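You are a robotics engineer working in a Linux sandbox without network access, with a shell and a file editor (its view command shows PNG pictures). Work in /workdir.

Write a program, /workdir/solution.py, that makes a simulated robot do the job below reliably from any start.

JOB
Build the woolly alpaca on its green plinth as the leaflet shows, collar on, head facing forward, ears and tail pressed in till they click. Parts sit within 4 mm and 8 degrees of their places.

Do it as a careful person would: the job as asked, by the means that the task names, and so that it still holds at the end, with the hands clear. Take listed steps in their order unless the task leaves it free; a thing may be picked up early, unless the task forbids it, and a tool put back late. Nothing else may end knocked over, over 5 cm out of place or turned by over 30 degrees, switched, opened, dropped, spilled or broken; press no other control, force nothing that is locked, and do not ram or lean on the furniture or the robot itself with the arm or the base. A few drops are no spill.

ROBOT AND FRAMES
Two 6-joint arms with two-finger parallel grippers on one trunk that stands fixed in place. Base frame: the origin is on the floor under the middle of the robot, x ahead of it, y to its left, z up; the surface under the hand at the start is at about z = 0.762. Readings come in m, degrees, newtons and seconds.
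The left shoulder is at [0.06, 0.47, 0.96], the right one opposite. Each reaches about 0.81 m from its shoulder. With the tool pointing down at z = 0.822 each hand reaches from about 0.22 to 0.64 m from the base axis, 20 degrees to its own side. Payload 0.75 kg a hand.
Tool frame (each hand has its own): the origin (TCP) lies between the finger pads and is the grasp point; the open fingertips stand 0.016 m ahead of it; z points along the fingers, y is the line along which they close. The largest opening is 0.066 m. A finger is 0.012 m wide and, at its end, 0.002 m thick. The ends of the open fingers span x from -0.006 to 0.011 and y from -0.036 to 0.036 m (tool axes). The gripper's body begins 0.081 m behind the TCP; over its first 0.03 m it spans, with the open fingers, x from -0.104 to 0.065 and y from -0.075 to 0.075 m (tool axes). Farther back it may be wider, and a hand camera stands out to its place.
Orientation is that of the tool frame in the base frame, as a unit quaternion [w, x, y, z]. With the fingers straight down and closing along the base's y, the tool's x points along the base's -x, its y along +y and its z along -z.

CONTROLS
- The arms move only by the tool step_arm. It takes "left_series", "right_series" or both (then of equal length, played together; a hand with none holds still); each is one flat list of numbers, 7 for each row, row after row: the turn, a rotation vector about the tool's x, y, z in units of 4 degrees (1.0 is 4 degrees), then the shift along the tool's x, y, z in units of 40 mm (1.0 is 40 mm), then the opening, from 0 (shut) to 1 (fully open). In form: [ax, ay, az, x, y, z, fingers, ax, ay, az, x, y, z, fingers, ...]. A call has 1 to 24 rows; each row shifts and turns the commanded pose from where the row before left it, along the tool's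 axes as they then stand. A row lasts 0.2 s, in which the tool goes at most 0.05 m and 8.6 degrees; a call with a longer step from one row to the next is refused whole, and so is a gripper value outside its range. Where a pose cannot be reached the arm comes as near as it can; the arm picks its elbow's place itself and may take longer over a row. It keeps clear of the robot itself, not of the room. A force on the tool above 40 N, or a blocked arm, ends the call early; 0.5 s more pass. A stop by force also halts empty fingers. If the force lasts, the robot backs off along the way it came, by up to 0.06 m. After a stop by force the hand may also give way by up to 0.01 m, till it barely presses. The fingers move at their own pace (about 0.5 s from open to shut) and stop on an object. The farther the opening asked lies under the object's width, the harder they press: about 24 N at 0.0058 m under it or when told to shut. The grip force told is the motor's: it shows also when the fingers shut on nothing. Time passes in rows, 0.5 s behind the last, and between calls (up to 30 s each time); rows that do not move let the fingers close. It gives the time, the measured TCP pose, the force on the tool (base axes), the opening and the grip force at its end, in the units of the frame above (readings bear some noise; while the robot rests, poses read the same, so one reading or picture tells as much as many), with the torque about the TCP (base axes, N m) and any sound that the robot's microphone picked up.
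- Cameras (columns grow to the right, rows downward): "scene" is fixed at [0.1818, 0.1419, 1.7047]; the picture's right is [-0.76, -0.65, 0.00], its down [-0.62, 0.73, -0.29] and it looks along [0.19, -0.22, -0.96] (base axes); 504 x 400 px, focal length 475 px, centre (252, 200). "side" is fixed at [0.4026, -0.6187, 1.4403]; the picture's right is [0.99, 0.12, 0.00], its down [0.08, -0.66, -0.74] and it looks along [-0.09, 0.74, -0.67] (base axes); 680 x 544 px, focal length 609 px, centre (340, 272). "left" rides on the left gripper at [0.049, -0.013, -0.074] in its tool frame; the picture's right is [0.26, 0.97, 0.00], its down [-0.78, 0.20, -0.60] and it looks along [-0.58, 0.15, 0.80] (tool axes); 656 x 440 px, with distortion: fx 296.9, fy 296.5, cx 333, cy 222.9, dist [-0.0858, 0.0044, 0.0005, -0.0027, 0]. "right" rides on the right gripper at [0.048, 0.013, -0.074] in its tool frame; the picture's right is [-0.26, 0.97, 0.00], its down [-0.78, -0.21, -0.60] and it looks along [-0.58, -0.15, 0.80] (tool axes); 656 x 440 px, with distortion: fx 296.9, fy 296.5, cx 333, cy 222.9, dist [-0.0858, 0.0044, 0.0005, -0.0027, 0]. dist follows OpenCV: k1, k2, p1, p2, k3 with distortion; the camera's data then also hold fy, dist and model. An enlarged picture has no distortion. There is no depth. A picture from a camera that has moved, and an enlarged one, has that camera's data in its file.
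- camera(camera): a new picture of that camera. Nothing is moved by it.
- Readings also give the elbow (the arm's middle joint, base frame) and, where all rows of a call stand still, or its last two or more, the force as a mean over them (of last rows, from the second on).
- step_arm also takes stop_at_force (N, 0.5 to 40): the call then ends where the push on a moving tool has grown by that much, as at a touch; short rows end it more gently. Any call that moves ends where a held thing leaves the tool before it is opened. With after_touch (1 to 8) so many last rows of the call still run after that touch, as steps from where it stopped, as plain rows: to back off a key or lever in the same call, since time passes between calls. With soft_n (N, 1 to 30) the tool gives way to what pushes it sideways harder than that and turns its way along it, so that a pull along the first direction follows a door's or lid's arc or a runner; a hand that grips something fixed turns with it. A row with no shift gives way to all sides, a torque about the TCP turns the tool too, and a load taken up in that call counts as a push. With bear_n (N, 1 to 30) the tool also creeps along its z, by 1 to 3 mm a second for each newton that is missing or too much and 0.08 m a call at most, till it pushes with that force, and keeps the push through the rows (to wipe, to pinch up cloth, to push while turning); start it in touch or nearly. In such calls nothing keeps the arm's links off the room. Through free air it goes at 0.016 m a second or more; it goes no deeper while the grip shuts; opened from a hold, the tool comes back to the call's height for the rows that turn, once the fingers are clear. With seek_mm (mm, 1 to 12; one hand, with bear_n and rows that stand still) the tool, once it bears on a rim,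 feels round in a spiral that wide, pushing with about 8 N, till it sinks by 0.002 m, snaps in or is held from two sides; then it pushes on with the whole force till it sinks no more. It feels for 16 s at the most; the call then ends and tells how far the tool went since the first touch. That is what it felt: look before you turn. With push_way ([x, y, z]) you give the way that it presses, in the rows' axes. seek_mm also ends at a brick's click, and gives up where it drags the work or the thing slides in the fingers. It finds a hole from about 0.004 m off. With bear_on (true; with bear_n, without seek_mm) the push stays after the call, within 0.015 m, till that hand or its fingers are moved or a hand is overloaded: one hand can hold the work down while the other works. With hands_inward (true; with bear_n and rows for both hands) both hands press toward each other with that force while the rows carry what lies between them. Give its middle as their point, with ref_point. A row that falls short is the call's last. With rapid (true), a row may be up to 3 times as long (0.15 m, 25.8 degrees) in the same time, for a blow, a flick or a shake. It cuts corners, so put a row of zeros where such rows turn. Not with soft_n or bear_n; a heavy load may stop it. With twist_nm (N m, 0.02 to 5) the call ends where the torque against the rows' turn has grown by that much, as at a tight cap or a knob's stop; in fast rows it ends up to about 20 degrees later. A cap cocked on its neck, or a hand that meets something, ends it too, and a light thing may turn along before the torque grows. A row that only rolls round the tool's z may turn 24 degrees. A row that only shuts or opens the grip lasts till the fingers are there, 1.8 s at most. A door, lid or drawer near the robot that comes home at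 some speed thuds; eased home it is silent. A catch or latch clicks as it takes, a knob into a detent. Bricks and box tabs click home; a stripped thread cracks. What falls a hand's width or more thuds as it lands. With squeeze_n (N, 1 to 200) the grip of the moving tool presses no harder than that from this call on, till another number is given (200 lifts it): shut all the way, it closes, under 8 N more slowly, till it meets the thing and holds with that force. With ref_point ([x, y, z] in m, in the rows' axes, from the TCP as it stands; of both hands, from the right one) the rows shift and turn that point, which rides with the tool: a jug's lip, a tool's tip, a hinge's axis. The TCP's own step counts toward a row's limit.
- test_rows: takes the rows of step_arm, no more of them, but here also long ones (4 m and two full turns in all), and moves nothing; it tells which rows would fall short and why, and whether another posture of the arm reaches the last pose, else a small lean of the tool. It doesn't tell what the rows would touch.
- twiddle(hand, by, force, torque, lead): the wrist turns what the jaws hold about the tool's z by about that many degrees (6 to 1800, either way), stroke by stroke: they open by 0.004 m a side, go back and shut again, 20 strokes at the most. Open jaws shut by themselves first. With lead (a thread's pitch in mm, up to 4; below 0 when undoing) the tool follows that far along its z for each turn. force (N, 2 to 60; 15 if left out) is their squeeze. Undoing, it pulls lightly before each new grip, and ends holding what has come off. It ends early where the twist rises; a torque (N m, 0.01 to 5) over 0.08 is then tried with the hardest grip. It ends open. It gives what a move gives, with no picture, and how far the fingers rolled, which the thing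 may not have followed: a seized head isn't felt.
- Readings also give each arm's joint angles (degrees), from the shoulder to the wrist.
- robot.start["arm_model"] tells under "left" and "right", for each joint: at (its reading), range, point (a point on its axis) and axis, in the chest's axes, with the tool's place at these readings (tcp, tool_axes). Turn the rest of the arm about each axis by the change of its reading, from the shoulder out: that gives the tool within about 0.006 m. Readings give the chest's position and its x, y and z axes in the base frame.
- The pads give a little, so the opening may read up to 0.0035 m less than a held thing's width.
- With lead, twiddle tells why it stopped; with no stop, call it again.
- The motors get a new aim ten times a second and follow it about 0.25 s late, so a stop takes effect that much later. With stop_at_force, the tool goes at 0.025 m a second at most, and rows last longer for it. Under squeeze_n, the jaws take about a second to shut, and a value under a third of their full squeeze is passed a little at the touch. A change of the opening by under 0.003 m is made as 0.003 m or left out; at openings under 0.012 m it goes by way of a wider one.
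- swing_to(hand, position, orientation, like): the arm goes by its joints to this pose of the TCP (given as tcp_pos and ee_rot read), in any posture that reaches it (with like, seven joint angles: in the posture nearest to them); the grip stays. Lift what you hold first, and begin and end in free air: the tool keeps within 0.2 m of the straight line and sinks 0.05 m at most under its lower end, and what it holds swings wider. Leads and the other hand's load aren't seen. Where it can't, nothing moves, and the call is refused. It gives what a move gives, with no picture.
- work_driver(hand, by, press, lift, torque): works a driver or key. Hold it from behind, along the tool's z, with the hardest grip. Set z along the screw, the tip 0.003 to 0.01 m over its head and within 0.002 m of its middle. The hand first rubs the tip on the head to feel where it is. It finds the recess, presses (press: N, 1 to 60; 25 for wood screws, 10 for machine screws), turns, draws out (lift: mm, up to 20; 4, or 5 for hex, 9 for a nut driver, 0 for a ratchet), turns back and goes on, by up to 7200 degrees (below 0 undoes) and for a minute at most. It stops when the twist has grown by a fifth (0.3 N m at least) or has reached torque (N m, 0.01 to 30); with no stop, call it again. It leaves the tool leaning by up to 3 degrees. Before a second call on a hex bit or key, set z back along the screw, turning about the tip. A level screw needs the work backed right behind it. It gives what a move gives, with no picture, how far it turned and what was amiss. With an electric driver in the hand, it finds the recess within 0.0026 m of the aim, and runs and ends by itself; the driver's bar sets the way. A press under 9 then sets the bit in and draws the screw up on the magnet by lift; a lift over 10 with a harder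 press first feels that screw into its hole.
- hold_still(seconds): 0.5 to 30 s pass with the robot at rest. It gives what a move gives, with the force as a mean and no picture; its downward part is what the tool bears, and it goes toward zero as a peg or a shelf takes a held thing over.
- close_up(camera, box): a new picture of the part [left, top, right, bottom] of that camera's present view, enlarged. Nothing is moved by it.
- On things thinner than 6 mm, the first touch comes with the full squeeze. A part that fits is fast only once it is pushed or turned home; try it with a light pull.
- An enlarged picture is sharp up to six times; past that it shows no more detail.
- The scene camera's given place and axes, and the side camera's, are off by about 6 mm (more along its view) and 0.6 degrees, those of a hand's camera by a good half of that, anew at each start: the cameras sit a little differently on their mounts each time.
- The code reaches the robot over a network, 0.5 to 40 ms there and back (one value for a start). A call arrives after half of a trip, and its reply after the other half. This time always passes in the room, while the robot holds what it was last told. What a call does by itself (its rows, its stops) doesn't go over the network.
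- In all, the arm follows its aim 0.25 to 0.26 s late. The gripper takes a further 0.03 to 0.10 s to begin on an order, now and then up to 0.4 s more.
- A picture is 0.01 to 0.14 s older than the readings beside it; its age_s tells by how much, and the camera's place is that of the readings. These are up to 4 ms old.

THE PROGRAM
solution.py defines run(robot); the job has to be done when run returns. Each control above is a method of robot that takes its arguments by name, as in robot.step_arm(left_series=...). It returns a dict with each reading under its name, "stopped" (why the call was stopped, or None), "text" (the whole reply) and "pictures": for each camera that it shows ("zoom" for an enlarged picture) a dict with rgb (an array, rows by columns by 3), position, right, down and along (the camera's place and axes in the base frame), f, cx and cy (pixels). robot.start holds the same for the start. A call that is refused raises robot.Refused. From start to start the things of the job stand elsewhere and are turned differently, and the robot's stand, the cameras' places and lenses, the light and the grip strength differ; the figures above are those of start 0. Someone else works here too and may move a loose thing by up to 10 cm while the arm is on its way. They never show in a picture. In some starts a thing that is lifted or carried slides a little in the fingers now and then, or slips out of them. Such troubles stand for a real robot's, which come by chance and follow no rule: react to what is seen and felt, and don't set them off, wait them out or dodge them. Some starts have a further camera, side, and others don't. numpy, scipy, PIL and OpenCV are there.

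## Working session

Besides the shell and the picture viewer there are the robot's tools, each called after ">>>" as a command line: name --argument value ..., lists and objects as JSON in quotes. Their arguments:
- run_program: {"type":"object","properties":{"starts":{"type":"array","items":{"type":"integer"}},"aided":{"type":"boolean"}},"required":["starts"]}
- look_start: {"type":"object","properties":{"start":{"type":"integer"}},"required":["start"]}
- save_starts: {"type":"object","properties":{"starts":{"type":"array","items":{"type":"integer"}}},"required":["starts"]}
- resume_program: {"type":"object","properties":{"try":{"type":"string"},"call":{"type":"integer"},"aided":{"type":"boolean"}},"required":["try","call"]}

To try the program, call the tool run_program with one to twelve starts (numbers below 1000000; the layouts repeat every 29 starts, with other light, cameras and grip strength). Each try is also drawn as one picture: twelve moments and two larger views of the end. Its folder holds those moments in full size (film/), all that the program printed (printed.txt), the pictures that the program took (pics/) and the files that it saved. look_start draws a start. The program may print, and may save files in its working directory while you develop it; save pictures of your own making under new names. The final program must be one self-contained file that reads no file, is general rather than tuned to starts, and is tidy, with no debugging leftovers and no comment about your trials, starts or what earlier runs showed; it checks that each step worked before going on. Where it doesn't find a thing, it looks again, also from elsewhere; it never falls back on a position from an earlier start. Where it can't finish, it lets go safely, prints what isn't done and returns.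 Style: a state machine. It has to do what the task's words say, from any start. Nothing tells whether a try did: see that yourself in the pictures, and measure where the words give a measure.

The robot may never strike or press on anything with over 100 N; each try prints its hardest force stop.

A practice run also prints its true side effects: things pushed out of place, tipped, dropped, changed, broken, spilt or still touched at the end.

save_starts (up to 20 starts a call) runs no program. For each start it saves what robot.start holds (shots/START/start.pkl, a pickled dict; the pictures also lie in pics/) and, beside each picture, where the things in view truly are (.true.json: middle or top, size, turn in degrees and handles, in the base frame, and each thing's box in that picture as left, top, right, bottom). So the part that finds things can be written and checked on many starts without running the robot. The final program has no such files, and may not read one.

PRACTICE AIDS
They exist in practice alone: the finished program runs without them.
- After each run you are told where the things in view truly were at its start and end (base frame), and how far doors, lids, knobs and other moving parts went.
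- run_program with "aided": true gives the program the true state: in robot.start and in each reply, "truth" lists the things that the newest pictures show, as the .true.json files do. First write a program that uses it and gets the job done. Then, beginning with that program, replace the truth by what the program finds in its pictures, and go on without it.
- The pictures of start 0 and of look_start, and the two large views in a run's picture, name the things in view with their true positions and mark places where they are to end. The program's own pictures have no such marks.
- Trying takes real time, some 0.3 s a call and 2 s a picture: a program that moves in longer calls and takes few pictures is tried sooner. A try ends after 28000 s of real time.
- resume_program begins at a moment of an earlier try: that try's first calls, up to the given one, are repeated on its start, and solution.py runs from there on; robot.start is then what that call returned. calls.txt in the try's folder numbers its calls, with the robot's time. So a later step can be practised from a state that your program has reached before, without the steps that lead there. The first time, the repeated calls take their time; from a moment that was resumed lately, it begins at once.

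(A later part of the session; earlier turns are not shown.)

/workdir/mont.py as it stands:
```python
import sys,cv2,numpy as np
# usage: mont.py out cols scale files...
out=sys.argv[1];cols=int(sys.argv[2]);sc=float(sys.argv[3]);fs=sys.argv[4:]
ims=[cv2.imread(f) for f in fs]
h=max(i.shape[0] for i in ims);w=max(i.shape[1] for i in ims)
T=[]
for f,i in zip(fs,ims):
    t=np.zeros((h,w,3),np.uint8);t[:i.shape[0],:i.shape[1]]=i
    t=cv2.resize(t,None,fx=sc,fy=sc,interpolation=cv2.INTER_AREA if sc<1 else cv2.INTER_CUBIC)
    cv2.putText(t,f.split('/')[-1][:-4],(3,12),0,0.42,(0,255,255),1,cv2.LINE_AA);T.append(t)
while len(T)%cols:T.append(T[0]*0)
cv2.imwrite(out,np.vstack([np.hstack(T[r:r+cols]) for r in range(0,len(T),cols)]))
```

```bash
cd /workdir; cat > dev/base.py <<'E'
import numpy as np, cv2, time, pickle, math
from scipy.spatial.transform import Rotation as Rot
np.set_printoptions(precision=4,suppress=True,linewidth=200)
def Rx(a): c,s=math.cos(a),math.sin(a); return np.array([[1,0,0],[0,c,-s],[0,s,c]])
def Ry(a): c,s=math.cos(a),math.sin(a); return np.array([[c,0,s],[0,1,0],[-s,0,c]])
def Rz(a): c,s=math.cos(a),math.sin(a); return np.array([[c,-s,0],[s,c,0],[0,0,1]])
def T_(R=np.eye(3),p=(0,0,0)):
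    T=np.eye(4);T[:3,:3]=R;T[:3,3]=p;return T
def inv(T): return T_(T[:3,:3].T,-T[:3,:3].T@T[:3,3])
def rv(R): return Rot.from_matrix(R).as_rotvec()
def ex(v): return Rot.from_rotvec(v).as_matrix()
SG={'left':-1,'right':1}
def fk(h,q):
    s=SG[h];p=np.array([0.06,-0.47*s,0.96]);R=Rz(s*q[0])@Ry(q[1])
    p=p+R@[0.05955,0,0.3];R=R@Ry(q[2]);p=p+R@[0,0,0.3]
    R=R@Rz(s*q[3])@Ry(q[4])@Rz(s*q[5]);return T_(R,p+R@[0,0,0.1997])
LO=np.radians([-175,-104,2,-175,-105,-175]);HI=np.radians([175,70,178,175,126,175])
def ik(h,T):
    s=SG[h];w=T[:3,3]-0.1997*T[:3,2]-[0.06,-0.47*s,0.96]
    a=math.atan2(w[1],w[0]);r=math.hypot(w[0],w[1]);d=math.hypot(r,w[2])
    L1=math.hypot(.05955,.3);L2=.3;off=math.atan2(.05955,.3)
    c=(d*d-L1*L1-L2*L2)/(2*L1*L2)
    if abs(c)>1:return []
    e=math.acos(c);q1=math.atan2(r,w[2])-math.atan2(L2*math.sin(e),L1+L2*math.cos(e))-off;q2=e+off
    M=(Rz(a)@Ry(q1+q2)).T@T[:3,:3];out=[]
    for k in(1,-1):
        q4=k*math.acos(np.clip(M[2,2],-1,1));q3=math.atan2(k*M[1,2],k*M[0,2]);q5=math.atan2(k*M[2,1],-k*M[2,0])
        q=np.array([s*a,q1,q2,s*q3,q4,s*q5])
        if (q>=LO).all() and (q<=HI).all():out.append(q)
    return out
def pose(r,h):
    q=r[h+'_ee_rot'];return T_(Rot.from_quat([q[1],q[2],q[3],q[0]]).as_matrix(),r[h+'_tcp_pos'])
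def joints(r,h): return np.radians(np.delete(r[h+'_joint angles'],2))
def quat(R): q=Rot.from_matrix(R).as_quat();return [float(x) for x in (q[3],q[0],q[1],q[2])]
def q7(q): return [float(x) for x in np.insert(np.degrees(q),2,0)]
DOWN=np.diag([-1.,1,-1])
def rows(A,B,g,n=None,lin=0.03,ang=6):
    dp=B[:3,3]-A[:3,3];dr=rv(A[:3,:3].T@B[:3,:3])
    n=n or max(1,math.ceil(np.linalg.norm(dp)/lin),math.ceil(np.degrees(np.linalg.norm(dr))/ang))
    out=[];R=A[:3,:3]
    for i in range(n):
        out+=list(np.degrees(dr)/n/4)+list(R.T@dp/n/0.04)+[g];R=R@ex(dr/n)
    return [float(x) for x in out]
class Log:
    def __init__(s,robot): s.r=robot;s.L=[('start',{},robot.start,0)];s.start=robot.start;s.Refused=robot.Refused
    def __getattr__(s,n):
        def f(**k):
            t=time.time();r=getattr(s.r,n)(**k);s.L.append((n,k,r,time.time()-t));return r
        return f
    def save(s): pickle.dump(s.L,open('log.pkl','wb'))
E
cat > solution.py <<'E'
import sys; sys.path.insert(0,'/workdir/dev')
from base import *
def run(robot):
    robot=Log(robot)
    try: go(robot)
    finally: robot.save()
def err(r,h,T):
    M=pose(r,h);return np.round((M[:3,3]-T[:3,3])*1000,1),np.round(np.degrees(rv(M[:3,:3]@T[:3,:3].T)),2),r[h+'_ft_force'],r['clock']
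def go(robot):
    r=robot.start;h='right'
    print(fk(h,joints(r,h))-pose(r,h))
    r=robot.swing_to(hand='left',position=[0.1,0.25,1.1],orientation=[0,0,1,0]);print(r['text'])
    C=T_(DOWN,[0.40,-0.10,0.95])
    r=robot.swing_to(hand=h,position=list(C[:3,3]),orientation=quat(C[:3,:3]));print(r['text'],list(r['pictures']));print('swing',*err(r,h,C))
    for i in range(3):
        r=robot.step_arm(right_series=[0,0,0,0,0,0,1]);print('zero',*err(r,h,C),list(r['pictures']))
    print(r['text'])
    for d in [(0.001,0,0)]*6+[(-0.001,0,0)]*8+[(0,0.001,0)]*6+[(0,0,-0.001)]*6+[(0,0,0.001)]*8+[(0.03,0,0),(-0.03,0,0),(0,0.03,0),(0,-0.03,0),(0,0,-0.03),(0,0,0.03)]:
        N=C.copy();N[:3,3]+=d
        r=robot.step_arm(right_series=rows(C,N,1));C=N;print(d,*err(r,h,C),r['right_tcp_pos'],np.degrees(joints(r,h)-ik(h,C)[0]).round(2))
    r=robot.hold_still(seconds=2);print('still',*err(r,h,C))
    C=T_(Ry(np.radians(-25))@DOWN,[0.55,0.0,1.05])
    r=robot.swing_to(hand=h,position=list(C[:3,3]),orientation=quat(C[:3,:3]));print('swing',*err(r,h,C))
    r=robot.camera(camera=h)
    print([(l[0],round(l[3],2)) for l in robot.L])
E
```

```text
(no output)
```

>>> run_program --starts '[0]'

```text
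start 0: the program crashed; ended at 38 s after 47 calls; force stops 0; side effects: none; picture: runs/005_start0/film.png
truly, at the start (base frame, m): alpaca plinth middle [0.477, -0.003, 0.773], turned 60.0 degrees; alpaca leg middle [0.386, 0.215, 0.811], turned -77.0 degrees; alpaca leg middle [0.439, 0.226, 0.811], turned -77.0 degrees; alpaca leg middle [0.397, 0.168, 0.811], turned -77.0 degrees; alpaca leg middle [0.449, 0.179, 0.811], turned -77.0 degrees; alpaca body middle [0.285, 0.059, 0.786], turned -97.0 degrees; alpaca neck middle [0.358, -0.072, 0.803], turned -38.0 degrees; beaded collar middle [0.285, -0.128, 0.767], turned -108.0 degrees; alpaca head middle [0.358, 0.003, 0.778], turned -96.0 degrees; alpaca ear middle [0.296, -0.168, 0.768], turned 88.0 degrees; alpaca ear middle [0.249, -0.227, 0.768], turned -142.0 degrees; pompom tail middle [0.47, -0.128, 0.771], turned 178.0 degrees; leg rack middle [0.418, 0.197, 0.774], turned -77.0 degrees; parts rack middle [0.423, -0.18, 0.774], turned -97.0 degrees; woolly alpaca leaflet middle [0.713, 0.028, 0.895], turned -82.0 degrees; folder middle [0.345, 0.479, 0.81], turned -88.0 degrees
truly, at the end (base frame, m): alpaca plinth middle [0.477, -0.003, 0.773], turned 60.0 degrees; alpaca leg middle [0.386, 0.215, 0.811], turned -77.0 degrees; alpaca leg middle [0.439, 0.226, 0.811], turned -77.0 degrees; alpaca leg middle [0.397, 0.168, 0.811], turned -77.0 degrees; alpaca leg middle [0.449, 0.179, 0.811], turned -77.0 degrees; alpaca body middle [0.285, 0.059, 0.786], turned -97.0 degrees; alpaca neck middle [0.358, -0.072, 0.803], turned -38.0 degrees; beaded collar middle [0.285, -0.128, 0.767], turned -108.0 degrees; alpaca head middle [0.358, 0.003, 0.778], turned -96.0 degrees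; alpaca ear middle [0.296, -0.168, 0.768], turned 88.0 degrees; alpaca ear middle [0.249, -0.227, 0.768], turned -142.0 degrees; pompom tail middle [0.47, -0.128, 0.771], turned 178.0 degrees; parts rack middle [0.423, -0.18, 0.774], turned -97.0 degrees; leg rack middle [0.418, 0.197, 0.774], turned -77.0 degrees; woolly alpaca leaflet middle [0.713, 0.028, 0.895], turned -82.0 degrees; folder middle [0.345, 0.479, 0.81], turned -88.0 degrees
  0.31  0.1   0.2  -0.15]
(0, 0, 0.001) [-1.1 -2.1 -8.2] [-0.8  0.8  0. ] [-2.7, -3.0, -0.7] 27.5 [0.3969, -0.0961, 0.9398] [-0.05  0.62  0.46  0.1   0.02 -0.15]
(0, 0, 0.001) [-1.5 -2.6 -9.1] [-1.03  0.92  0.  ] [-3.5, -4.9, -0.9] 28.2 [0.3965, -0.0966, 0.9399] [-0.05  0.75  0.6   0.1   0.05 -0.15]
(0, 0, 0.001) [ -1.7  -2.7 -10. ] [-1.03  1.03  0.  ] [-2.4, -2.7, -0.7] 29.0 [0.3963, -0.0967, 0.94] [-0.05  0.77  0.75  0.1  -0.02 -0.15]
(0, 0, 0.001) [ -1.8  -2.9 -11.1] [-1.03  1.03  0.  ] [-3.7, -4.0, -1.7] 29.8 [0.3962, -0.0969, 0.9399] [-0.05  0.8   0.79  0.1   0.   -0.15]
(0, 0, 0.001) [ -1.5  -2.7 -10.9] [-1.03  1.03  0.  ] [-2.4, -2.6, -1.7] 30.5 [0.3965, -0.0967, 0.9411] [-0.05  0.83  0.74  0.1  -0.07 -0.15]
(0.03, 0, 0) [-2.3 -3.  -7.6] [-0.8   0.8  -0.11] [-4.5, -5.4, -1.3] 31.4 [0.4257, -0.097, 0.9444] [-0.12  0.27  1.08  0.1  -0.04 -0.02]
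(-0.03, 0, 0) [ -1.2  -0.1 -18.8] [-1.72  1.6   0.23] [4.7, 5.4, -0.3] 32.4 [0.3968, -0.0941, 0.9332] [ 0.05  2.23 -0.16  0.1   0.23 -0.25]
(0, 0.03, 0) [-3.5 -2.6 -9. ] [-0.92  0.8   0.34] [-4.2, -4.7, -1.1] 33.1 [0.3945, -0.0666, 0.943] [ 0.08  0.09  1.6   0.1  -0.38 -0.22]
(0, -0.03, 0) [ -0.1  -1.9 -18.1] [-1.6   1.49 -0.23] [5.4, 5.6, 0.7] 33.9 [0.3979, -0.0959, 0.9339] [-0.15  2.03  0.04  0.1   0.13  0.05]
(0, 0, -0.03) [-0.4 -1.6 -7.7] [-0.92  0.8  -0.23] [1.4, 1.5, 1.4] 34.8 [0.3976, -0.0956, 0.9143] [-0.15  0.88 -0.07  0.1   0.39 -0.05]
(0, 0, 0.03) [ -2.2  -3.4 -21.1] [-1.95  1.95 -0.11] [-0.2, -0.6, -1.6] 35.8 [0.3958, -0.0974, 0.9309] [-0.15  1.93  0.84  0.1   0.03 -0.05]
still [ -2.1  -3.3 -19.8] [-1.83  1.83 -0.11] [0.5, 0.2, -1.6] 38.3
Traceback (most recent call last):
  File "solution.py", line 5, in run
    try: go(robot)
         ~~^^^^^^^
  File "solution.py", line 23, in go
    r=robot.swing_to(hand=h,position=list(C[:3,3]),orientation=quat(C[:3,:3]));print('swing',*err(r,h,C))
  File "/workdir/dev/base.py", line 48, in f
    t=time.time();r=getattr(s.r,n)(**k);s.L.append((n,k,r,time.time()-t));return r
                    ~~~~~~~~~~~~~~^^^^^
Refused: it found no way there; nothing moved
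```

```bash
cd /workdir; head -c 9000 runs/005_start0/printed.txt | grep -v -E '^(left_|chest)' ; python3 -c "
import pickle
L=pickle.load(open('runs/005_start0/log.pkl','rb'));print([(l[0],round(l[3],2)) for l in L])"
```

```text
[[ 0.      0.0005 -0.0028 -0.0002]
 [ 0.0005  0.      0.0003 -0.0001]
 [ 0.0028  0.0003  0.      0.    ]
 [ 0.      0.      0.      0.    ]]
clock: 1.7
right_tcp_pos: [0.3293, -0.127, 1.047]
right_ee_rot: [-0.004, -0.002, 1.0, -0.008]
right_ft_force: [-1.1, -1.7, -1.4]
right_moment: [0.05, -0.01, 0.0]
right_gripper_width: 0.0659
right_grip_force: 0.0
right_joint angles: [51.9, 16.0, 0.0, 71.2, -0.1, 93.9, 51.7]
right_elbow: [0.1458, -0.3599, 1.232]
clock: 2.8
right_tcp_pos: [0.3974, -0.1046, 0.9431]
right_ee_rot: [-0.009, 0.001, 1.0, -0.01]
right_ft_force: [-4.2, -4.7, -0.7]
right_moment: [-0.09, 0.03, -0.02]
right_gripper_width: 0.0659
right_grip_force: 0.1
right_joint angles: [47.3, 31.1, 0.0, 67.2, -0.1, 83.3, 47.4]
right_elbow: [0.1999, -0.3189, 1.1859]
swing [-2.6 -4.6 -6.9] [-1.15  1.03 -0.11] [-4.2, -4.7, -0.7] 2.8
zero [-2.4 -4.2 -6.9] [-1.15  1.03 -0.11] [-3.6, -4.5, -0.4] 3.5 []
zero [-2.3 -4.1 -6.8] [-1.15  1.03 -0.11] [-4.1, -4.5, 0.4] 4.2 []
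zero [-2.1 -3.8 -7. ] [-1.15  0.92 -0.11] [-3.4, -4.1, -0.4] 5.0 []
clock: 5.0
right_tcp_pos: [0.3979, -0.1038, 0.943]
right_ee_rot: [-0.008, 0.001, 1.0, -0.01]
right_ft_force: [-3.4, -4.1, -0.4]
right_mean force: [-3.57, -3.9, -0.82]
right_moment: [-0.08, 0.0, -0.01]
right_gripper_width: 0.0659
right_grip_force: 0.0
right_joint angles: [47.3, 31.2, 0.0, 67.1, 0.0, 83.2, 47.4]
right_elbow: [0.2001, -0.3179, 1.1862]
right joints allow a turn about the tool's z of: [120.0, -220.0]
(0.001, 0, 0) [-2.9 -3.7 -7.5] [-1.15  1.03 -0.11] [-4.5, -4.0, -0.7] 5.7 [0.3981, -0.1037, 0.9425] [-0.04  0.33  0.91  0.    0.26 -0.04]
(0.001, 0, 0) [-3.4 -3.2 -7.8] [-1.15  0.92 -0.11] [-4.2, -4.1, -0.6] 6.5 [0.3986, -0.1032, 0.9422] [0.05 0.37 0.97 0.   0.15 0.05]
(0.001, 0, 0) [-3.5 -3.7 -8.4] [-1.15  0.92  0.  ] [-3.4, -3.8, -0.6] 7.2 [0.3995, -0.1037, 0.9416] [ 0.03  0.32  1.14  0.    0.05 -0.07]
(0.001, 0, 0) [-3.  -2.2 -8.9] [-1.03  0.8   0.  ] [-3.4, -4.6, -1.2] 8.0 [0.401, -0.1022, 0.9411] [ 0.11  0.46  0.9   0.   -0.06  0.01]
(0.001, 0, 0) [-2.4 -2.1 -7.7] [-0.92  0.8   0.  ] [-3.2, -3.9, 0.5] 8.8 [0.4026, -0.1021, 0.9423] [-0.    0.51  0.67  0.    0.03 -0.  ]
(0.001, 0, 0) [-2.6 -2.2 -7.5] [-0.92  0.8   0.  ] [-5.4, -3.8, -0.5] 9.6 [0.4034, -0.1022, 0.9425] [ 0.08  0.35  0.83  0.    0.02 -0.02]
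(-0.001, 0, 0) [-1.6 -2.1 -7.5] [-0.92  0.8   0.  ] [-2.5, -2.7, -0.5] 10.3 [0.4034, -0.1021, 0.9425] [-0.    0.51  0.57  0.    0.13 -0.1 ]
(-0.001, 0, 0) [-0.4 -1.9 -7.5] [-0.92  0.8   0.  ] [0.2, 0.5, 1.6] 11.1 [0.4036, -0.1019, 0.9425] [-0.09  0.76  0.3   0.    0.24 -0.19]
(-0.001, 0, 0) [ 0.7 -1.8 -7.8] [-0.8   0.69  0.  ] [1.7, 2.1, 1.4] 11.8 [0.4037, -0.1018, 0.9422] [-0.17  0.92  0.04  0.    0.25 -0.27]
(-0.001, 0, 0) [ 0.2 -1.9 -8.9] [-0.92  0.8   0.  ] [1.7, 2.7, 0.7] 12.6 [0.4022, -0.1019, 0.9411] [-0.15  1.07 -0.03  0.    0.25 -0.25]
(-0.001, 0, 0) [  0.6  -2.1 -10.3] [-1.15  0.92  0.  ] [3.3, 3.6, 0.9] 13.3 [0.4016, -0.1021, 0.9397] [-0.24  1.23 -0.09  0.    0.36 -0.34]
(-0.001, 0, 0) [  0.7  -1.4 -10.9] [-1.15  1.03  0.  ] [2.6, 3.9, 1.7] 14.0 [0.4007, -0.1014, 0.9391] [-0.22  1.38 -0.15  0.    0.27 -0.32]
(-0.001, 0, 0) [  1.   -2.3 -12.6] [-1.26  1.15  0.  ] [3.6, 3.3, 1.3] 14.8 [0.4, -0.1023, 0.9374] [-0.2   1.53 -0.21  0.    0.37 -0.3 ]
(-0.001, 0, 0) [  1.1  -1.5 -12.5] [-1.26  1.15  0.  ] [3.4, 3.9, 0.8] 15.5 [0.3991, -0.1015, 0.9375] [-0.19  1.69 -0.36  0.    0.48 -0.29]
(0, 0.001, 0) [  0.4  -1.9 -12.5] [-1.26  1.15  0.  ] [1.3, 1.0, 0.4] 16.3 [0.3984, -0.1009, 0.9375] [-0.16  1.42 -0.08  0.    0.36 -0.26]
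(0, 0.001, 0) [ -0.5  -2.4 -12.5] [-1.26  1.15  0.  ] [1.0, 0.8, 0.5] 17.0 [0.3975, -0.1004, 0.9375] [-0.14  1.25  0.2   0.    0.25 -0.24]
(0, 0.001, 0) [ -0.5  -3.3 -11.8] [-1.26  1.15  0.  ] [-2.8, -3.0, -1.1] 17.8 [0.3975, -0.1003, 0.9382] [-0.22  1.08  0.38  0.    0.23 -0.32]
(0, 0.001, 0) [ -1.2  -3.2 -11.2] [-1.15  1.15  0.  ] [-3.1, -2.9, -0.7] 18.5 [0.3968, -0.0992, 0.9388] [-0.19  0.92  0.57  0.    0.21 -0.29]
(0, 0.001, 0) [-0.5 -2.6 -8.9] [-1.03  0.92  0.11] [-3.6, -3.3, -0.9] 19.3 [0.3975, -0.0976, 0.9411] [-0.17  0.75  0.36  0.    0.2  -0.27]
(0, 0.001, 0) [-1.1 -2.9 -8.9] [-1.03  0.92  0.  ] [-3.3, -3.2, -0.8] 20.0 [0.3969, -0.0969, 0.9411] [-0.15  0.67  0.65  0.    0.08 -0.25]
(0, 0, -0.001) [-1.2 -2.7 -7.9] [-1.03  0.92  0.11] [-1.9, -1.9, 0.0] 20.8 [0.3968, -0.0967, 0.9411] [-0.15  0.65  0.5   0.    0.25 -0.25]
(0, 0, -0.001) [-1.1 -2.6 -6.9] [-0.92  0.92  0.11] [-1.5, -1.1, 0.0] 21.5 [0.3969, -0.0966, 0.9411] [-0.15  0.62  0.26  0.    0.42 -0.25]
(0, 0, -0.001) [-0.7 -2.3 -6. ] [-0.8   0.8   0.11] [-0.8, -1.0, 1.3] 22.3 [0.3973, -0.0963, 0.941] [-0.15  0.59  0.11  0.    0.4  -0.25]
(0, 0, -0.001) [-0.2 -1.4 -4.9] [-0.69  0.57  0.  ] [-0.3, 1.1, 1.2] 23.0 [0.3978, -0.0954, 0.9411] [-0.15  0.56 -0.03  0.    0.37 -0.15]
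(0, 0, -0.001) [ 0.  -1.3 -4.1] [-0.57  0.57  0.  ] [-0.1, -0.9, 1.0] 23.8 [0.398, -0.0953, 0.9409] [-0.15  0.53 -0.07  0.    0.44 -0.15]
(0, 0, -0.001) [-0.2 -1.  -4.1] [-0.46  0.46  0.  ] [1.5, 1.3, 2.2] 24.5 [0.3978, -0.095, 0.9399] [-0.05  0.5  -0.11  0.    0.31 -0.15]
(0, 0, 0.001) [-0.3 -1.1 -5.2] [-0.57  0.46  0.  ] [-1.8, -1.8, 0.6] 25.3 [0.3977, -0.0951, 0.9398] [-0.05  0.53  0.03  0.    0.14 -0.15]
(0, 0, 0.001) [-0.7 -1.5 -6.3] [-0.69  0.57  0.  ] [-1.7, -0.8, -0.2] 26.0 [0.3973, -0.0955, 0.9397] [-0.05  0.56  0.17  0.    0.17 -0.15]
(0, 0, 0.001) [-1.2 -2.2 -7.2] [-0.92  0.8   0.  ] [-2.2, -3.0, -1.2] 26.8 [0.3968, -0.0962, 0.9398] [-0.05  0.59  0.31  0.1   0.2  -0.15]
(0, 0, 0.001) [-1.1 -2.1 -8.2] [-0.8  0.8  0. ] [-2.7, -3.0, -0.7] 27.5 [0.3969, -0.0961, 0.9398] [-0.05  0.62  0.46  0.1   0.02 -0.15]
(0, 0, 0.001) [-1.5 -2.6 -9.1] [-1.03  0.92  0.  ] [-3.5, -4.9, -0.9] 28.2 [0.3965, -0.0966, 0.9399] [-0.05  0.75  0.6   0.1   0.05 -0.15]
(0, 0, 0.001) [ -1.7  -2.7 -10. ] [-1.03  1.03  0.  ] [-2.4, -2.7, -0.7] 29.0 [0.3963, -0.0967, 0.94] [-0.05  0.77  0.75  0.1  -0.02 -0.15]
(0, 0, 0.001) [ -1.8  -2.9 -11.1] [-1.03  1.03  0.  ] [-3.7, -4.0, -1.7] 29.8 [0.3962, -0.0969, 0.9399] [-0.05  0.8   0.79  0.1   0.   -0.15]
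(0, 0, 0.001) [ -1.5  -2.7 -10.9] [-1.03  1.03  0.  ] [-2.4, -2.6, -1.7] 30.5 [0.3965, -0.0967, 0.9411] [-0.05  0.83  0.74  0.1  -0.07 -0.15]
(0.03, 0, 0) [-2.3 -3.  -7.6] [-0.8   0.8  -0.11] [-4.5, -5.4, -1.3] 31.4 [0.4257, -0.097, 0.9444] [-0.12  0.27  1.08  0.1  -0.04 -0.02]
(-0.03, 0, 0) [ -1.2  -0.1 -18.8] [-1.72  1.6   0.23] [4.7, 5.4, -0.3] 32.4 [0.3968, -0.0941, 0.9332] [ 0.05  2.23 -0.16  0.1   0.23 -0.25]
(0, 0.03, 0) [-3.5 -2.6 -9. ] [-0.92  0.8   0.34] [-4.2, -4.7, -1.1] 33.1 [0.3945, -0.0666, 0.943] [ 0.08  0.09  1.6   0.1  -0.38 -0.22]
(0, -0.03, 0) [ -0.1  -1.9 -18.1] [-1.6   1.49 -0.23] [5.4, 5.6, 0.7] 33.9 [0.3979, -0.0959, 0.9339] [-0.15  2.03  0.04  0.1   0.13  0.05]
(0, 0, -0.03) [-0.4 -1.6 -7.7] [-0.92  0.8  -0.23] [1.4, 1.5, 1.4] 34.8 [0.3976, -0.0956, 0.9143] [-0.15  0.88 -0.07  0.1   0.39 -0.05]
(0, 0, 0.03) [ -2.2  -3.4 -21.1] [-1.95  1.95 -0.11] [-0.2, -0.6, -1.6] 35.8 [0.3958, -0.0974, 0.9309] [-0.15  1.93  0.84  0.1   0.03 -0.05]
still [ -2.1  -3.3 -19.8] [-1.83  1.83 -0.11] [0.5, 0.2, -1.6] 38.3
Traceback (most recent call last):
  File "solution.py", line 5, in run
    try: go(robot)
         ~~^^^^^^^
  File "solution.py", line 23, in go
    r=robot.swing_to(hand=h,position=list(C[:3,3]),orientation=quat(C[:3,:3]));print('swing',*err(r,h,C))
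  File "/workdir/dev/base.py", line 48, in f
    t=time.time();r=getattr(s.r,n)(**k);s.L.append((n,k,r,time.time()-t));return r
                    ~~~~~~~~~~~~~~^^^^^
[('start', 0), ('swing_to', 1.21), ('swing_to', 0.8), ('step_arm', 0.55), ('step_arm', 0.48), ('step_arm', 0.53), ('step_arm', 0.51), ('step_arm', 0.91), ('step_arm', 0.59), ('step_arm', 0.53), ('step_arm', 0.61), ('step_arm', 0.56), ('step_arm', 0.57), ('step_arm', 0.58), ('step_arm', 1.0), ('step_arm', 0.57), ('step_arm', 0.56), ('step_arm', 0.52), ('step_arm', 0.59), ('step_arm', 0.63), ('step_arm', 0.54), ('step_arm', 0.94), ('step_arm', 0.61), ('step_arm', 0.53), ('step_arm', 0.54), ('step_arm', 0.53), ('step_arm', 0.61), ('step_arm', 0.65), ('step_arm', 1.04), ('step_arm', 0.65), ('step_arm', 0.73), ('step_arm', 0.64), ('step_arm', 0.61), ('step_arm', 0.6), ('step_arm', 0.57), ('step_arm', 0.98), ('step_arm', 0.57), ('step_arm', 0.63), ('step_arm', 0.6), ('step_arm', 0.55), ('step_arm', 0.69), ('step_arm', 0.7), ('step_arm', 1.02), ('step_arm', 0.55), ('step_arm', 0.6), ('step_arm', 0.66), ('hold_still', 1.39)]
```

```bash
cd /workdir; cat >> dev/base.py <<'E'
def camT(p): 
    R=np.array([p['right'],p['down'],p['along']]).T;U,_,V=np.linalg.svd(R);return T_(U@V,p['position'])
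def mount(r,h): return inv(pose(r,h))@camT(r['pictures'][h])
SH={'left':np.array([.06,.47,.96]),'right':np.array([.06,-.47,.96])}
def tool_at(h,p,tilt,yaw=0,az=None):
    """tool leaning outward by tilt (deg), camera on the far side for yaw=0"""
    d=np.array(p)-SH[h];a=math.atan2(d[1],d[0]) if az is None else np.radians(az)
    return T_(Rz(a)@Ry(-np.radians(tilt))@Rz(np.radians(yaw))@DOWN,p)
def look(h,M,cam,tgt,roll=0,px=(0,-0.3)):
    z=np.array(tgt)-cam;z=z/np.linalg.norm(z);d=np.array(tgt)-SH[h];a=math.atan2(d[1],d[0])
    x=np.array([math.sin(a),-math.cos(a),0]);x=x-z*(x@z);x/=np.linalg.norm(x)
    R=np.array([x,np.cross(z,x),z]).T@Rz(np.radians(roll))
    v=np.array([px[0],px[1],1.]);v/=np.linalg.norm(v);ax=np.cross(v,[0,0,1])
    R=R@ex(ax/max(np.linalg.norm(ax),1e-9)*math.acos(v[2]))
    return T_(R,cam)@inv(M)
def proj(p,X,T=None):
    T=camT(p) if T is None else T;Y=(np.atleast_2d(X)-T[:3,3])@T[:3,:3];x=Y[:,:2]/Y[:,2:]
    if 'dist' in p:
        k1,k2,p1,p2,k3=p['dist'];r2=(x**2).sum(1);a,b=x.T;g=1+k1*r2+k2*r2*r2
        x=np.c_[a*g+2*p1*a*b+p2*(r2+2*a*a),b*g+p1*(r2+2*b*b)+2*p2*a*b]
    return x*[p['f'],p.get('fy',p['f'])]+[p['cx'],p['cy']]
E
python3 - <<'E'
import sys; sys.path.insert(0,'/workdir/dev')
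from base import *
for s in (0,1,2):
  d=pickle.load(open(f'shots/{s}/start.pkl','rb'))
  for h in ('left','right'): M=mount(d,h);print(h,M[:3].ravel())
for roll in (0,180):
  for cam in ([0.42,-0.12,1.12],[0.40,-0.15,1.15],[0.35,-0.15,1.15]):
    T=look('right',M,np.array(cam),[0.70,0.0,0.9],roll);print(roll,cam,T[:3,3],T[:3,2],[np.degrees(q).round() for q in ik('right',T)])
E
```

```text
left [ 0.2552 -0.7761 -0.5767  0.0486  0.9669  0.2041  0.1533 -0.0138 -0.0013 -0.5967  0.8024 -0.0741]
right [-0.2572 -0.776  -0.5759  0.0483  0.9664 -0.2068 -0.1529  0.0129 -0.0005 -0.5958  0.8031 -0.0733]
left [ 0.2561 -0.7766 -0.5755  0.049   0.9666  0.2059  0.1523 -0.0125  0.0002 -0.5953  0.8035 -0.074 ]
right [-0.257  -0.7765 -0.5753  0.0487  0.9664 -0.2064 -0.1531  0.0126  0.0002 -0.5953  0.8035 -0.0734]
left [ 0.2556 -0.7749 -0.5781  0.0478  0.9668  0.2051  0.1525 -0.0125  0.0004 -0.5979  0.8016 -0.0739]
right [-0.2582 -0.7738 -0.5784  0.0489  0.9661 -0.2067 -0.1546  0.0128  0.0001 -0.5987  0.801  -0.0734]
0 [0.42, -0.12, 1.12] [ 0.4737 -0.1005  1.0516] [ 0.8647  0.4209 -0.2741] [array([  50.,    9.,  108., -113.,   25.,  -79.]), array([ 50.,   9., 108.,  67., -25., 101.])]
0 [0.4, -0.15, 1.15] [ 0.4512 -0.1272  1.0807] [ 0.8405  0.4593 -0.2875] [array([  48.,    0.,  113., -108.,   20.,  -85.]), array([ 48.,   0., 113.,  72., -20.,  95.])]
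0 [0.35, -0.15, 1.15] [ 0.4064 -0.1292  1.0842] [ 0.8764  0.4228 -0.2308] [array([  56.,   -4.,  120., -108.,   31.,  -82.]), array([ 56.,  -4., 120.,  72., -31.,  98.])]
180 [0.42, -0.12, 1.12] [ 0.4949 -0.0843  1.0873] [ 0.535   0.179  -0.8257] [array([ 47.,  26.,  55., -17.,  69.,   4.])]
180 [0.4, -0.15, 1.15] [ 0.4726 -0.1109  1.1162] [ 0.5066  0.2143 -0.8351] [array([ 45.,  18.,  61., -13.,  70.,   0.])]
180 [0.35, -0.15, 1.15] [ 0.4262 -0.114   1.1211] [ 0.5669  0.1958 -0.8001] [array([ 51.,   9.,  74., -21.,  66.,  11.]), array([  51.,    9.,   74.,  159.,  -66., -169.])]
```

```bash
cd /workdir; cat >> dev/base.py <<'E'
def swing(robot,h,T,like=None):
    qs=ik(h,T)
    if not qs: print('no ik',T[:3,3]);return None
    q=min(qs,key=lambda q:abs(q[3])) if like is None else like
    try: return robot.swing_to(hand=h,position=[float(x) for x in T[:3,3]],orientation=quat(T[:3,:3]),like=q7(q))
    except robot.Refused as e: print('refused',e);return None
def zoom(robot,c,pic,X,z):
    u=proj(pic,X)[0];H,W=pic['rgb'].shape[:2]
    return robot.close_up(camera=c,box=[float(x) for x in (u[0]-W/z/2,u[1]-H/z/2,u[0]+W/z/2,u[1]+H/z/2)])
E
cat > solution.py <<'E'
import sys; sys.path.insert(0,'/workdir/dev')
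from base import *
def run(robot):
    robot=Log(robot)
    try: go(robot)
    finally: robot.save();print([(l[0],round(l[3],2)) for l in robot.L])
def go(robot):
    r=robot.start;h='right';M=mount(r,h);ML=mount(r,'left')
    swing(robot,'left',T_(DOWN,[0.2,0.3,1.1]))
    swing(robot,h,look(h,M,np.array([0.42,-0.12,1.12]),[0.70,0.03,0.9],0,(0,-0.35)))
    r=robot.camera(camera=h)
    for box in ([180,0,380,134],[300,0,500,134],[180,90,380,224],[300,90,500,224]):
        robot.close_up(camera=h,box=box)
    for tgt,tilt,z in [([0.477,-0.003,0.784],20,[2]),([0.358,-0.072,0.81],40,[4]),([0.358,0.003,0.78],30,[4]),([0.285,-0.148,0.767],10,[3,6]),([0.47,-0.128,0.771],10,[6])]:
        T=tool_at(h,np.array(tgt)+[0,0,0.11],tilt)
        T[:3,3]-=T[:3,0]*0+np.array([T[0,2],T[1,2],0])*0.08
        swing(robot,h,T);r=robot.camera(camera=h)
        for zz in z: zoom(robot,h,r['pictures'][h],tgt,zz)
    # fingers seen by the other hand
    T=tool_at(h,[0.33,-0.05,1.0],0,0,az=0);swing(robot,h,T)
    swing(robot,'left',look('left',ML,np.array([0.33,0.22,1.10]),[0.33,-0.05,1.06],0,(0,-0.3)))
    r=robot.camera(camera='left');zoom(robot,'left',r['pictures']['left'],[0.33,-0.05,1.05],2)
    T=tool_at(h,[0.33,-0.05,1.0],0,0,az=90);swing(robot,h,T)
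    r=robot.camera(camera='left');zoom(robot,'left',r['pictures']['left'],[0.33,-0.05,1.05],2)
    robot.step_arm(right_series=[0,0,0,0,0,0,0]);zoom(robot,'left',r['pictures']['left'],[0.33,-0.05,1.05],2);robot.camera(camera=h)
E
```

```text
(no output)
```

>>> run_program --starts '[0]' --aided true

```text
start 0: the program crashed; ended at 7 s after 10 calls; force stops 0; side effects: none; picture: runs/006_start0/film.png
truly, at the start (base frame, m): alpaca plinth middle [0.477, -0.003, 0.773], turned 60.0 degrees; alpaca leg middle [0.386, 0.215, 0.811], turned -77.0 degrees; alpaca leg middle [0.439, 0.226, 0.811], turned -77.0 degrees; alpaca leg middle [0.397, 0.168, 0.811], turned -77.0 degrees; alpaca leg middle [0.449, 0.179, 0.811], turned -77.0 degrees; alpaca body middle [0.285, 0.059, 0.786], turned -97.0 degrees; alpaca neck middle [0.358, -0.072, 0.803], turned -38.0 degrees; beaded collar middle [0.285, -0.128, 0.767], turned -108.0 degrees; alpaca head middle [0.358, 0.003, 0.778], turned -96.0 degrees; alpaca ear middle [0.296, -0.168, 0.768], turned 88.0 degrees; alpaca ear middle [0.249, -0.227, 0.768], turned -142.0 degrees; pompom tail middle [0.47, -0.128, 0.771], turned 178.0 degrees; leg rack middle [0.418, 0.197, 0.774], turned -77.0 degrees; parts rack middle [0.423, -0.18, 0.774], turned -97.0 degrees; woolly alpaca leaflet middle [0.713, 0.028, 0.895], turned -82.0 degrees; folder middle [0.345, 0.479, 0.81], turned -88.0 degrees
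truly, at the end (base frame, m): alpaca plinth middle [0.477, -0.003, 0.773], turned 60.0 degrees; alpaca leg middle [0.386, 0.215, 0.811], turned -77.0 degrees; alpaca leg middle [0.439, 0.226, 0.811], turned -77.0 degrees; alpaca leg middle [0.397, 0.168, 0.811], turned -77.0 degrees; alpaca leg middle [0.449, 0.179, 0.811], turned -77.0 degrees; alpaca body middle [0.285, 0.059, 0.786], turned -97.0 degrees; alpaca neck middle [0.358, -0.072, 0.803], turned -38.0 degrees; beaded collar middle [0.285, -0.128, 0.767], turned -108.0 degrees; alpaca head middle [0.358, 0.003, 0.778], turned -96.0 degrees; alpaca ear middle [0.296, -0.168, 0.768], turned 88.0 degrees; alpaca ear middle [0.249, -0.227, 0.768], turned -142.0 degrees; pompom tail middle [0.47, -0.128, 0.771], turned 178.0 degrees; parts rack middle [0.423, -0.18, 0.774], turned -97.0 degrees; woolly alpaca leaflet middle [0.713, 0.028, 0.895], turned -82.0 degrees; leg rack middle [0.418, 0.197, 0.774], turned -77.0 degrees; folder middle [0.345, 0.479, 0.81], turned -88.0 degrees
[('start', 0), ('swing_to', 1.22), ('swing_to', 1.98), ('camera', 1.07), ('close_up', 0.59), ('close_up', 0.51), ('close_up', 0.57), ('close_up', 0.48), ('swing_to', 1.49), ('camera', 1.17)]
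Traceback (most recent call last):
  File "solution.py", line 5, in run
    try: go(robot)
         ~~^^^^^^^
  File "solution.py", line 18, in go
    for zz in z: zoom(robot,h,r['pictures'][h],tgt,zz)
                 ~~~~^^^^^^^^^^^^^^^^^^^^^^^^^^^^^^^^^
  File "/workdir/dev/base.py", line 80, in zoom
    return robot.close_up(camera=c,box=[float(x) for x in (u[0]-W/z/2,u[1]-H/z/2,u[0]+W/z/2,u[1]+H/z/2)])
           ~~~~~~~~~~~~~~^^^^^^^^^^^^^^^^^^^^^^^^^^^^^^^^^^^^^^^^^^^^^^^^^^^^^^^^^^^^^^^^^^^^^^^^^^^^^^^^
  File "/workdir/dev/base.py", line 48, in f
    t=time.time();r=getattr(s.r,n)(**k);s.L.append((n,k,r,time.time()-t));return r
                    ~~~~~~~~~~~~~~^^^^^
Refused: -1.7293593287262041 is not a number from 0 to 440
```

```bash
cd /workdir; python3 - <<'E'
s=open('dev/base.py').read()
s=s.replace("    return robot.close_up(camera=c,box=[float(x) for x in (u[0]","    u=np.clip(u,[W/z/2+.01,H/z/2+.01],[W-W/z/2-.01,H-H/z/2-.01])\n    return robot.close_up(camera=c,box=[float(x) for x in (u[0]")
open('dev/base.py','w').write(s)
E
P=runs/006_start0/pics; python3 mont.py m.png 3 1 $P/003_right.png $P/00[4567]_zoom.png $P/009_right.png
```

```text
[ WARN:0@0.062] global loadsave.cpp:275 findDecoder imread_('runs/006_start0/pics/009_right.png'): can't open/read file: check file path/integrity
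Traceback (most recent call last):
  File "/workdir/mont.py", line 5, in <module>
    h=max(i.shape[0] for i in ims);w=max(i.shape[1] for i in ims)
  File "/workdir/mont.py", line 5, in <genexpr>
    h=max(i.shape[0] for i in ims);w=max(i.shape[1] for i in ims)
          ^^^^^^^
AttributeError: 'NoneType' object has no attribute 'shape'
```

View /workdir/m.png

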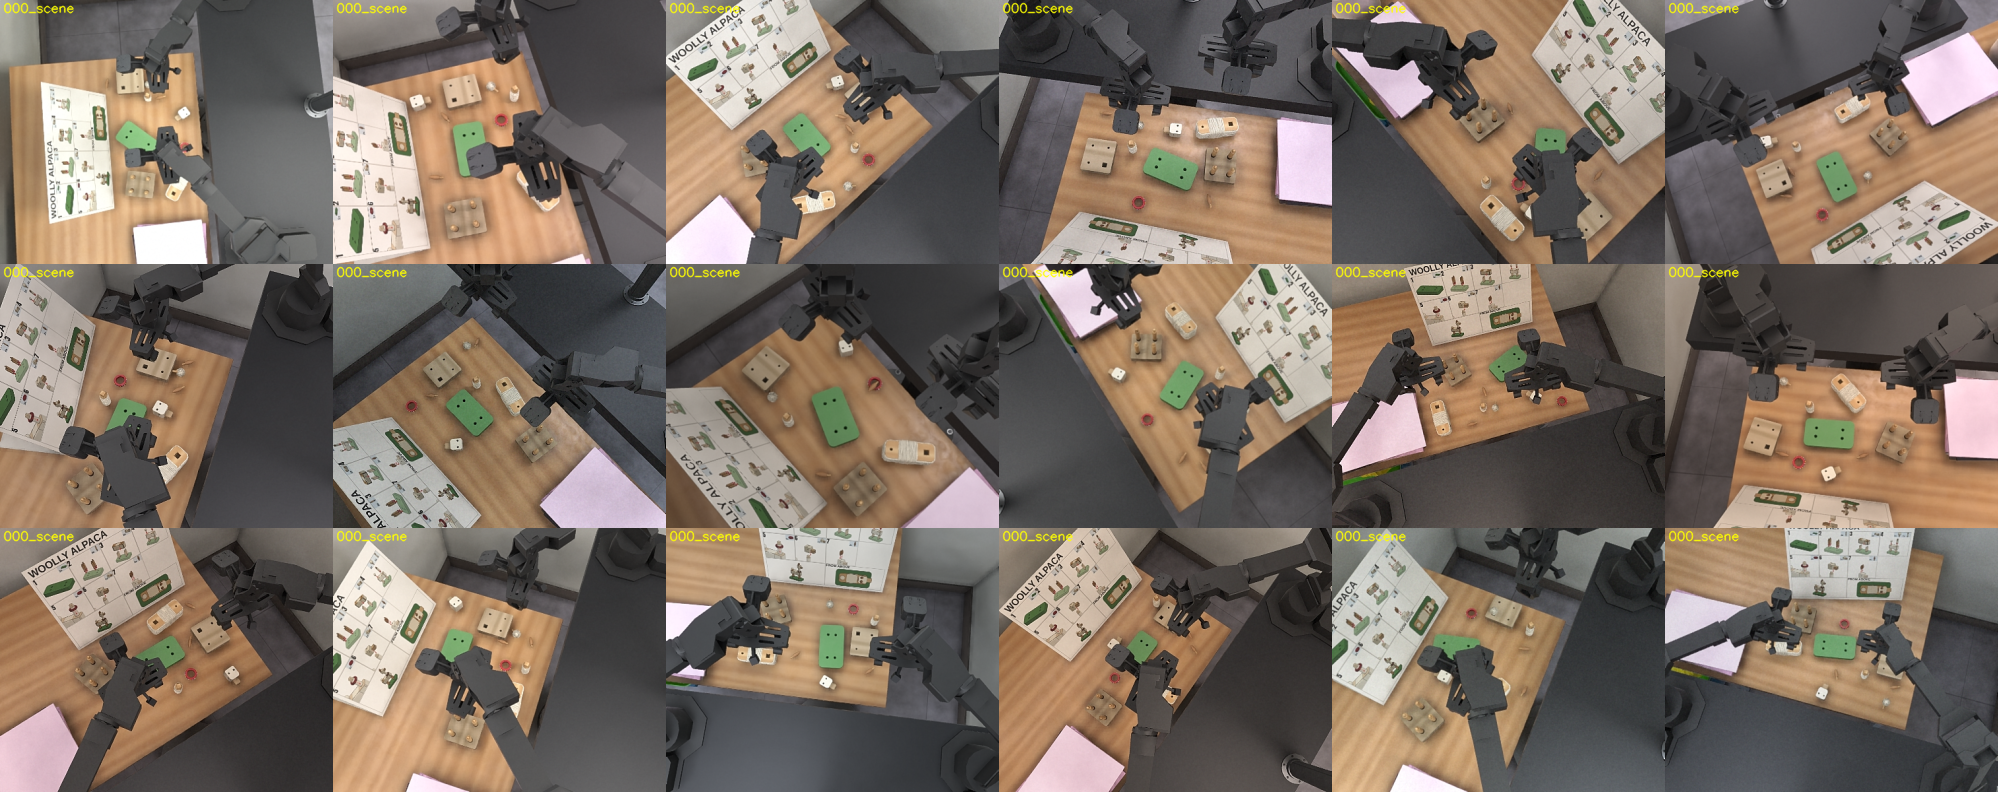

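>>> run_program --starts '[0]' --aided true

```text
start 0: the program ran to its end; ended at 18 s after 33 calls; force stops 0; side effects: none; picture: runs/007_start0/film.png
truly, at the start (base frame, m): alpaca plinth middle [0.477, -0.003, 0.773], turned 60.0 degrees; alpaca leg middle [0.386, 0.215, 0.811], turned -77.0 degrees; alpaca leg middle [0.439, 0.226, 0.811], turned -77.0 degrees; alpaca leg middle [0.397, 0.168, 0.811], turned -77.0 degrees; alpaca leg middle [0.449, 0.179, 0.811], turned -77.0 degrees; alpaca body middle [0.285, 0.059, 0.786], turned -97.0 degrees; alpaca neck middle [0.358, -0.072, 0.803], turned -38.0 degrees; beaded collar middle [0.285, -0.128, 0.767], turned -108.0 degrees; alpaca head middle [0.358, 0.003, 0.778], turned -96.0 degrees; alpaca ear middle [0.296, -0.168, 0.768], turned 88.0 degrees; alpaca ear middle [0.249, -0.227, 0.768], turned -142.0 degrees; pompom tail middle [0.47, -0.128, 0.771], turned 178.0 degrees; leg rack middle [0.418, 0.197, 0.774], turned -77.0 degrees; parts rack middle [0.423, -0.18, 0.774], turned -97.0 degrees; woolly alpaca leaflet middle [0.713, 0.028, 0.895], turned -82.0 degrees; folder middle [0.345, 0.479, 0.81], turned -88.0 degrees
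truly, at the end (base frame, m): alpaca plinth middle [0.477, -0.003, 0.773], turned 60.0 degrees; alpaca leg middle [0.386, 0.215, 0.811], turned -77.0 degrees; alpaca leg middle [0.439, 0.226, 0.811], turned -77.0 degrees; alpaca leg middle [0.397, 0.168, 0.811], turned -77.0 degrees; alpaca leg middle [0.449, 0.179, 0.811], turned -77.0 degrees; alpaca body middle [0.285, 0.059, 0.786], turned -97.0 degrees; alpaca neck middle [0.358, -0.072, 0.803], turned -38.0 degrees; beaded collar middle [0.285, -0.128, 0.767], turned -108.0 degrees; alpaca head middle [0.358, 0.003, 0.778], turned -96.0 degrees; alpaca ear middle [0.296, -0.168, 0.768], turned 88.0 degrees; alpaca ear middle [0.249, -0.227, 0.768], turned -142.0 degrees; pompom tail middle [0.47, -0.128, 0.771], turned 178.0 degrees; parts rack middle [0.423, -0.18, 0.774], turned -97.0 degrees; leg rack middle [0.418, 0.197, 0.774], turned -77.0 degrees; folder middle [0.345, 0.479, 0.81], turned -88.0 degrees; folder middle [0.345, 0.483, 0.8], turned -93.0 degrees
refused it found no way there; nothing moved
[('start', 0), ('swing_to', 1.37), ('swing_to', 2.15), ('camera', 1.12), ('close_up', 0.59), ('close_up', 0.56), ('close_up', 0.57), ('close_up', 0.51), ('swing_to', 1.64), ('camera', 1.29), ('close_up', 0.63), ('swing_to', 1.78), ('camera', 1.28), ('close_up', 0.74), ('swing_to', 0.95), ('camera', 0.9), ('close_up', 0.66), ('swing_to', 0.98), ('camera', 0.96), ('close_up', 0.68), ('close_up', 0.74), ('swing_to', 1.17), ('camera', 1.1), ('close_up', 0.69), ('swing_to', 1.1), ('camera', 1.08), ('close_up', 0.7), ('swing_to', 1.37), ('camera', 1.0), ('close_up', 0.67), ('step_arm', 0.81), ('close_up', 0.76), ('camera', 0.76)]
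```

```bash
cd /workdir; P=runs/007_start0/pics; ls $P | grep png | tr '\n' ' '; rm m.png; python3 mont.py m.png 3 1 $P/003_right.png $P/00[4567]_zoom.png $P/008_right.png
```

```text
000_left.png 000_right.png 000_scene.png 000_side.png 003_right.png 004_zoom.png 005_zoom.png 006_zoom.png 007_zoom.png 010_right.png 011_zoom.png 013_right.png 014_zoom.png 016_right.png 017_zoom.png 019_right.png 020_zoom.png 021_zoom.png 024_right.png 025_zoom.png 028_left.png 029_zoom.png 031_left.png 032_zoom.png 034_zoom.png 035_right.png [ WARN:0@0.075] global loadsave.cpp:275 findDecoder imread_('runs/007_start0/pics/008_right.png'): can't open/read file: check file path/integrity
Traceback (most recent call last):
  File "/workdir/mont.py", line 5, in <module>
    h=max(i.shape[0] for i in ims);w=max(i.shape[1] for i in ims)
  File "/workdir/mont.py", line 5, in <genexpr>
    h=max(i.shape[0] for i in ims);w=max(i.shape[1] for i in ims)
          ^^^^^^^
AttributeError: 'NoneType' object has no attribute 'shape'
```

View /workdir/m.png

```text
The path /workdir/m.png does not exist. Please provide a valid path.
```

```bash
cd /workdir; cat > mont.py <<'E'
import sys,cv2,numpy as np,os,glob
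# usage: mont.py run cols scale idx...   (or files)
if os.path.exists('m.png'): os.remove('m.png')
run=sys.argv[1];cols=int(sys.argv[2]);sc=float(sys.argv[3]);fs=[]
for a in sys.argv[4:]:
    if a.isdigit(): fs+=sorted(glob.glob(f'runs/{run}*/pics/{int(a):03d}_*.png'))
    else: fs+=sorted(glob.glob(a))
ims=[cv2.imread(f) for f in fs]
h=max(i.shape[0] for i in ims);w=max(i.shape[1] for i in ims)
T=[]
for f,i in zip(fs,ims):
    t=np.zeros((h,w,3),np.uint8);t[:i.shape[0],:i.shape[1]]=i
    t=cv2.resize(t,None,fx=sc,fy=sc,interpolation=cv2.INTER_AREA if sc<1 else cv2.INTER_CUBIC)
    cv2.putText(t,f.split('/')[-1][:-4],(3,12),0,0.42,(0,255,255),1,cv2.LINE_AA);T.append(t)
while len(T)%cols:T.append(T[0]*0)
cv2.imwrite('m.png',np.vstack([np.hstack(T[r:r+cols]) for r in range(0,len(T),cols)]))
E
python3 mont.py 007 3 1 3 4 5 6 7 10
```

```text
(no output)
```

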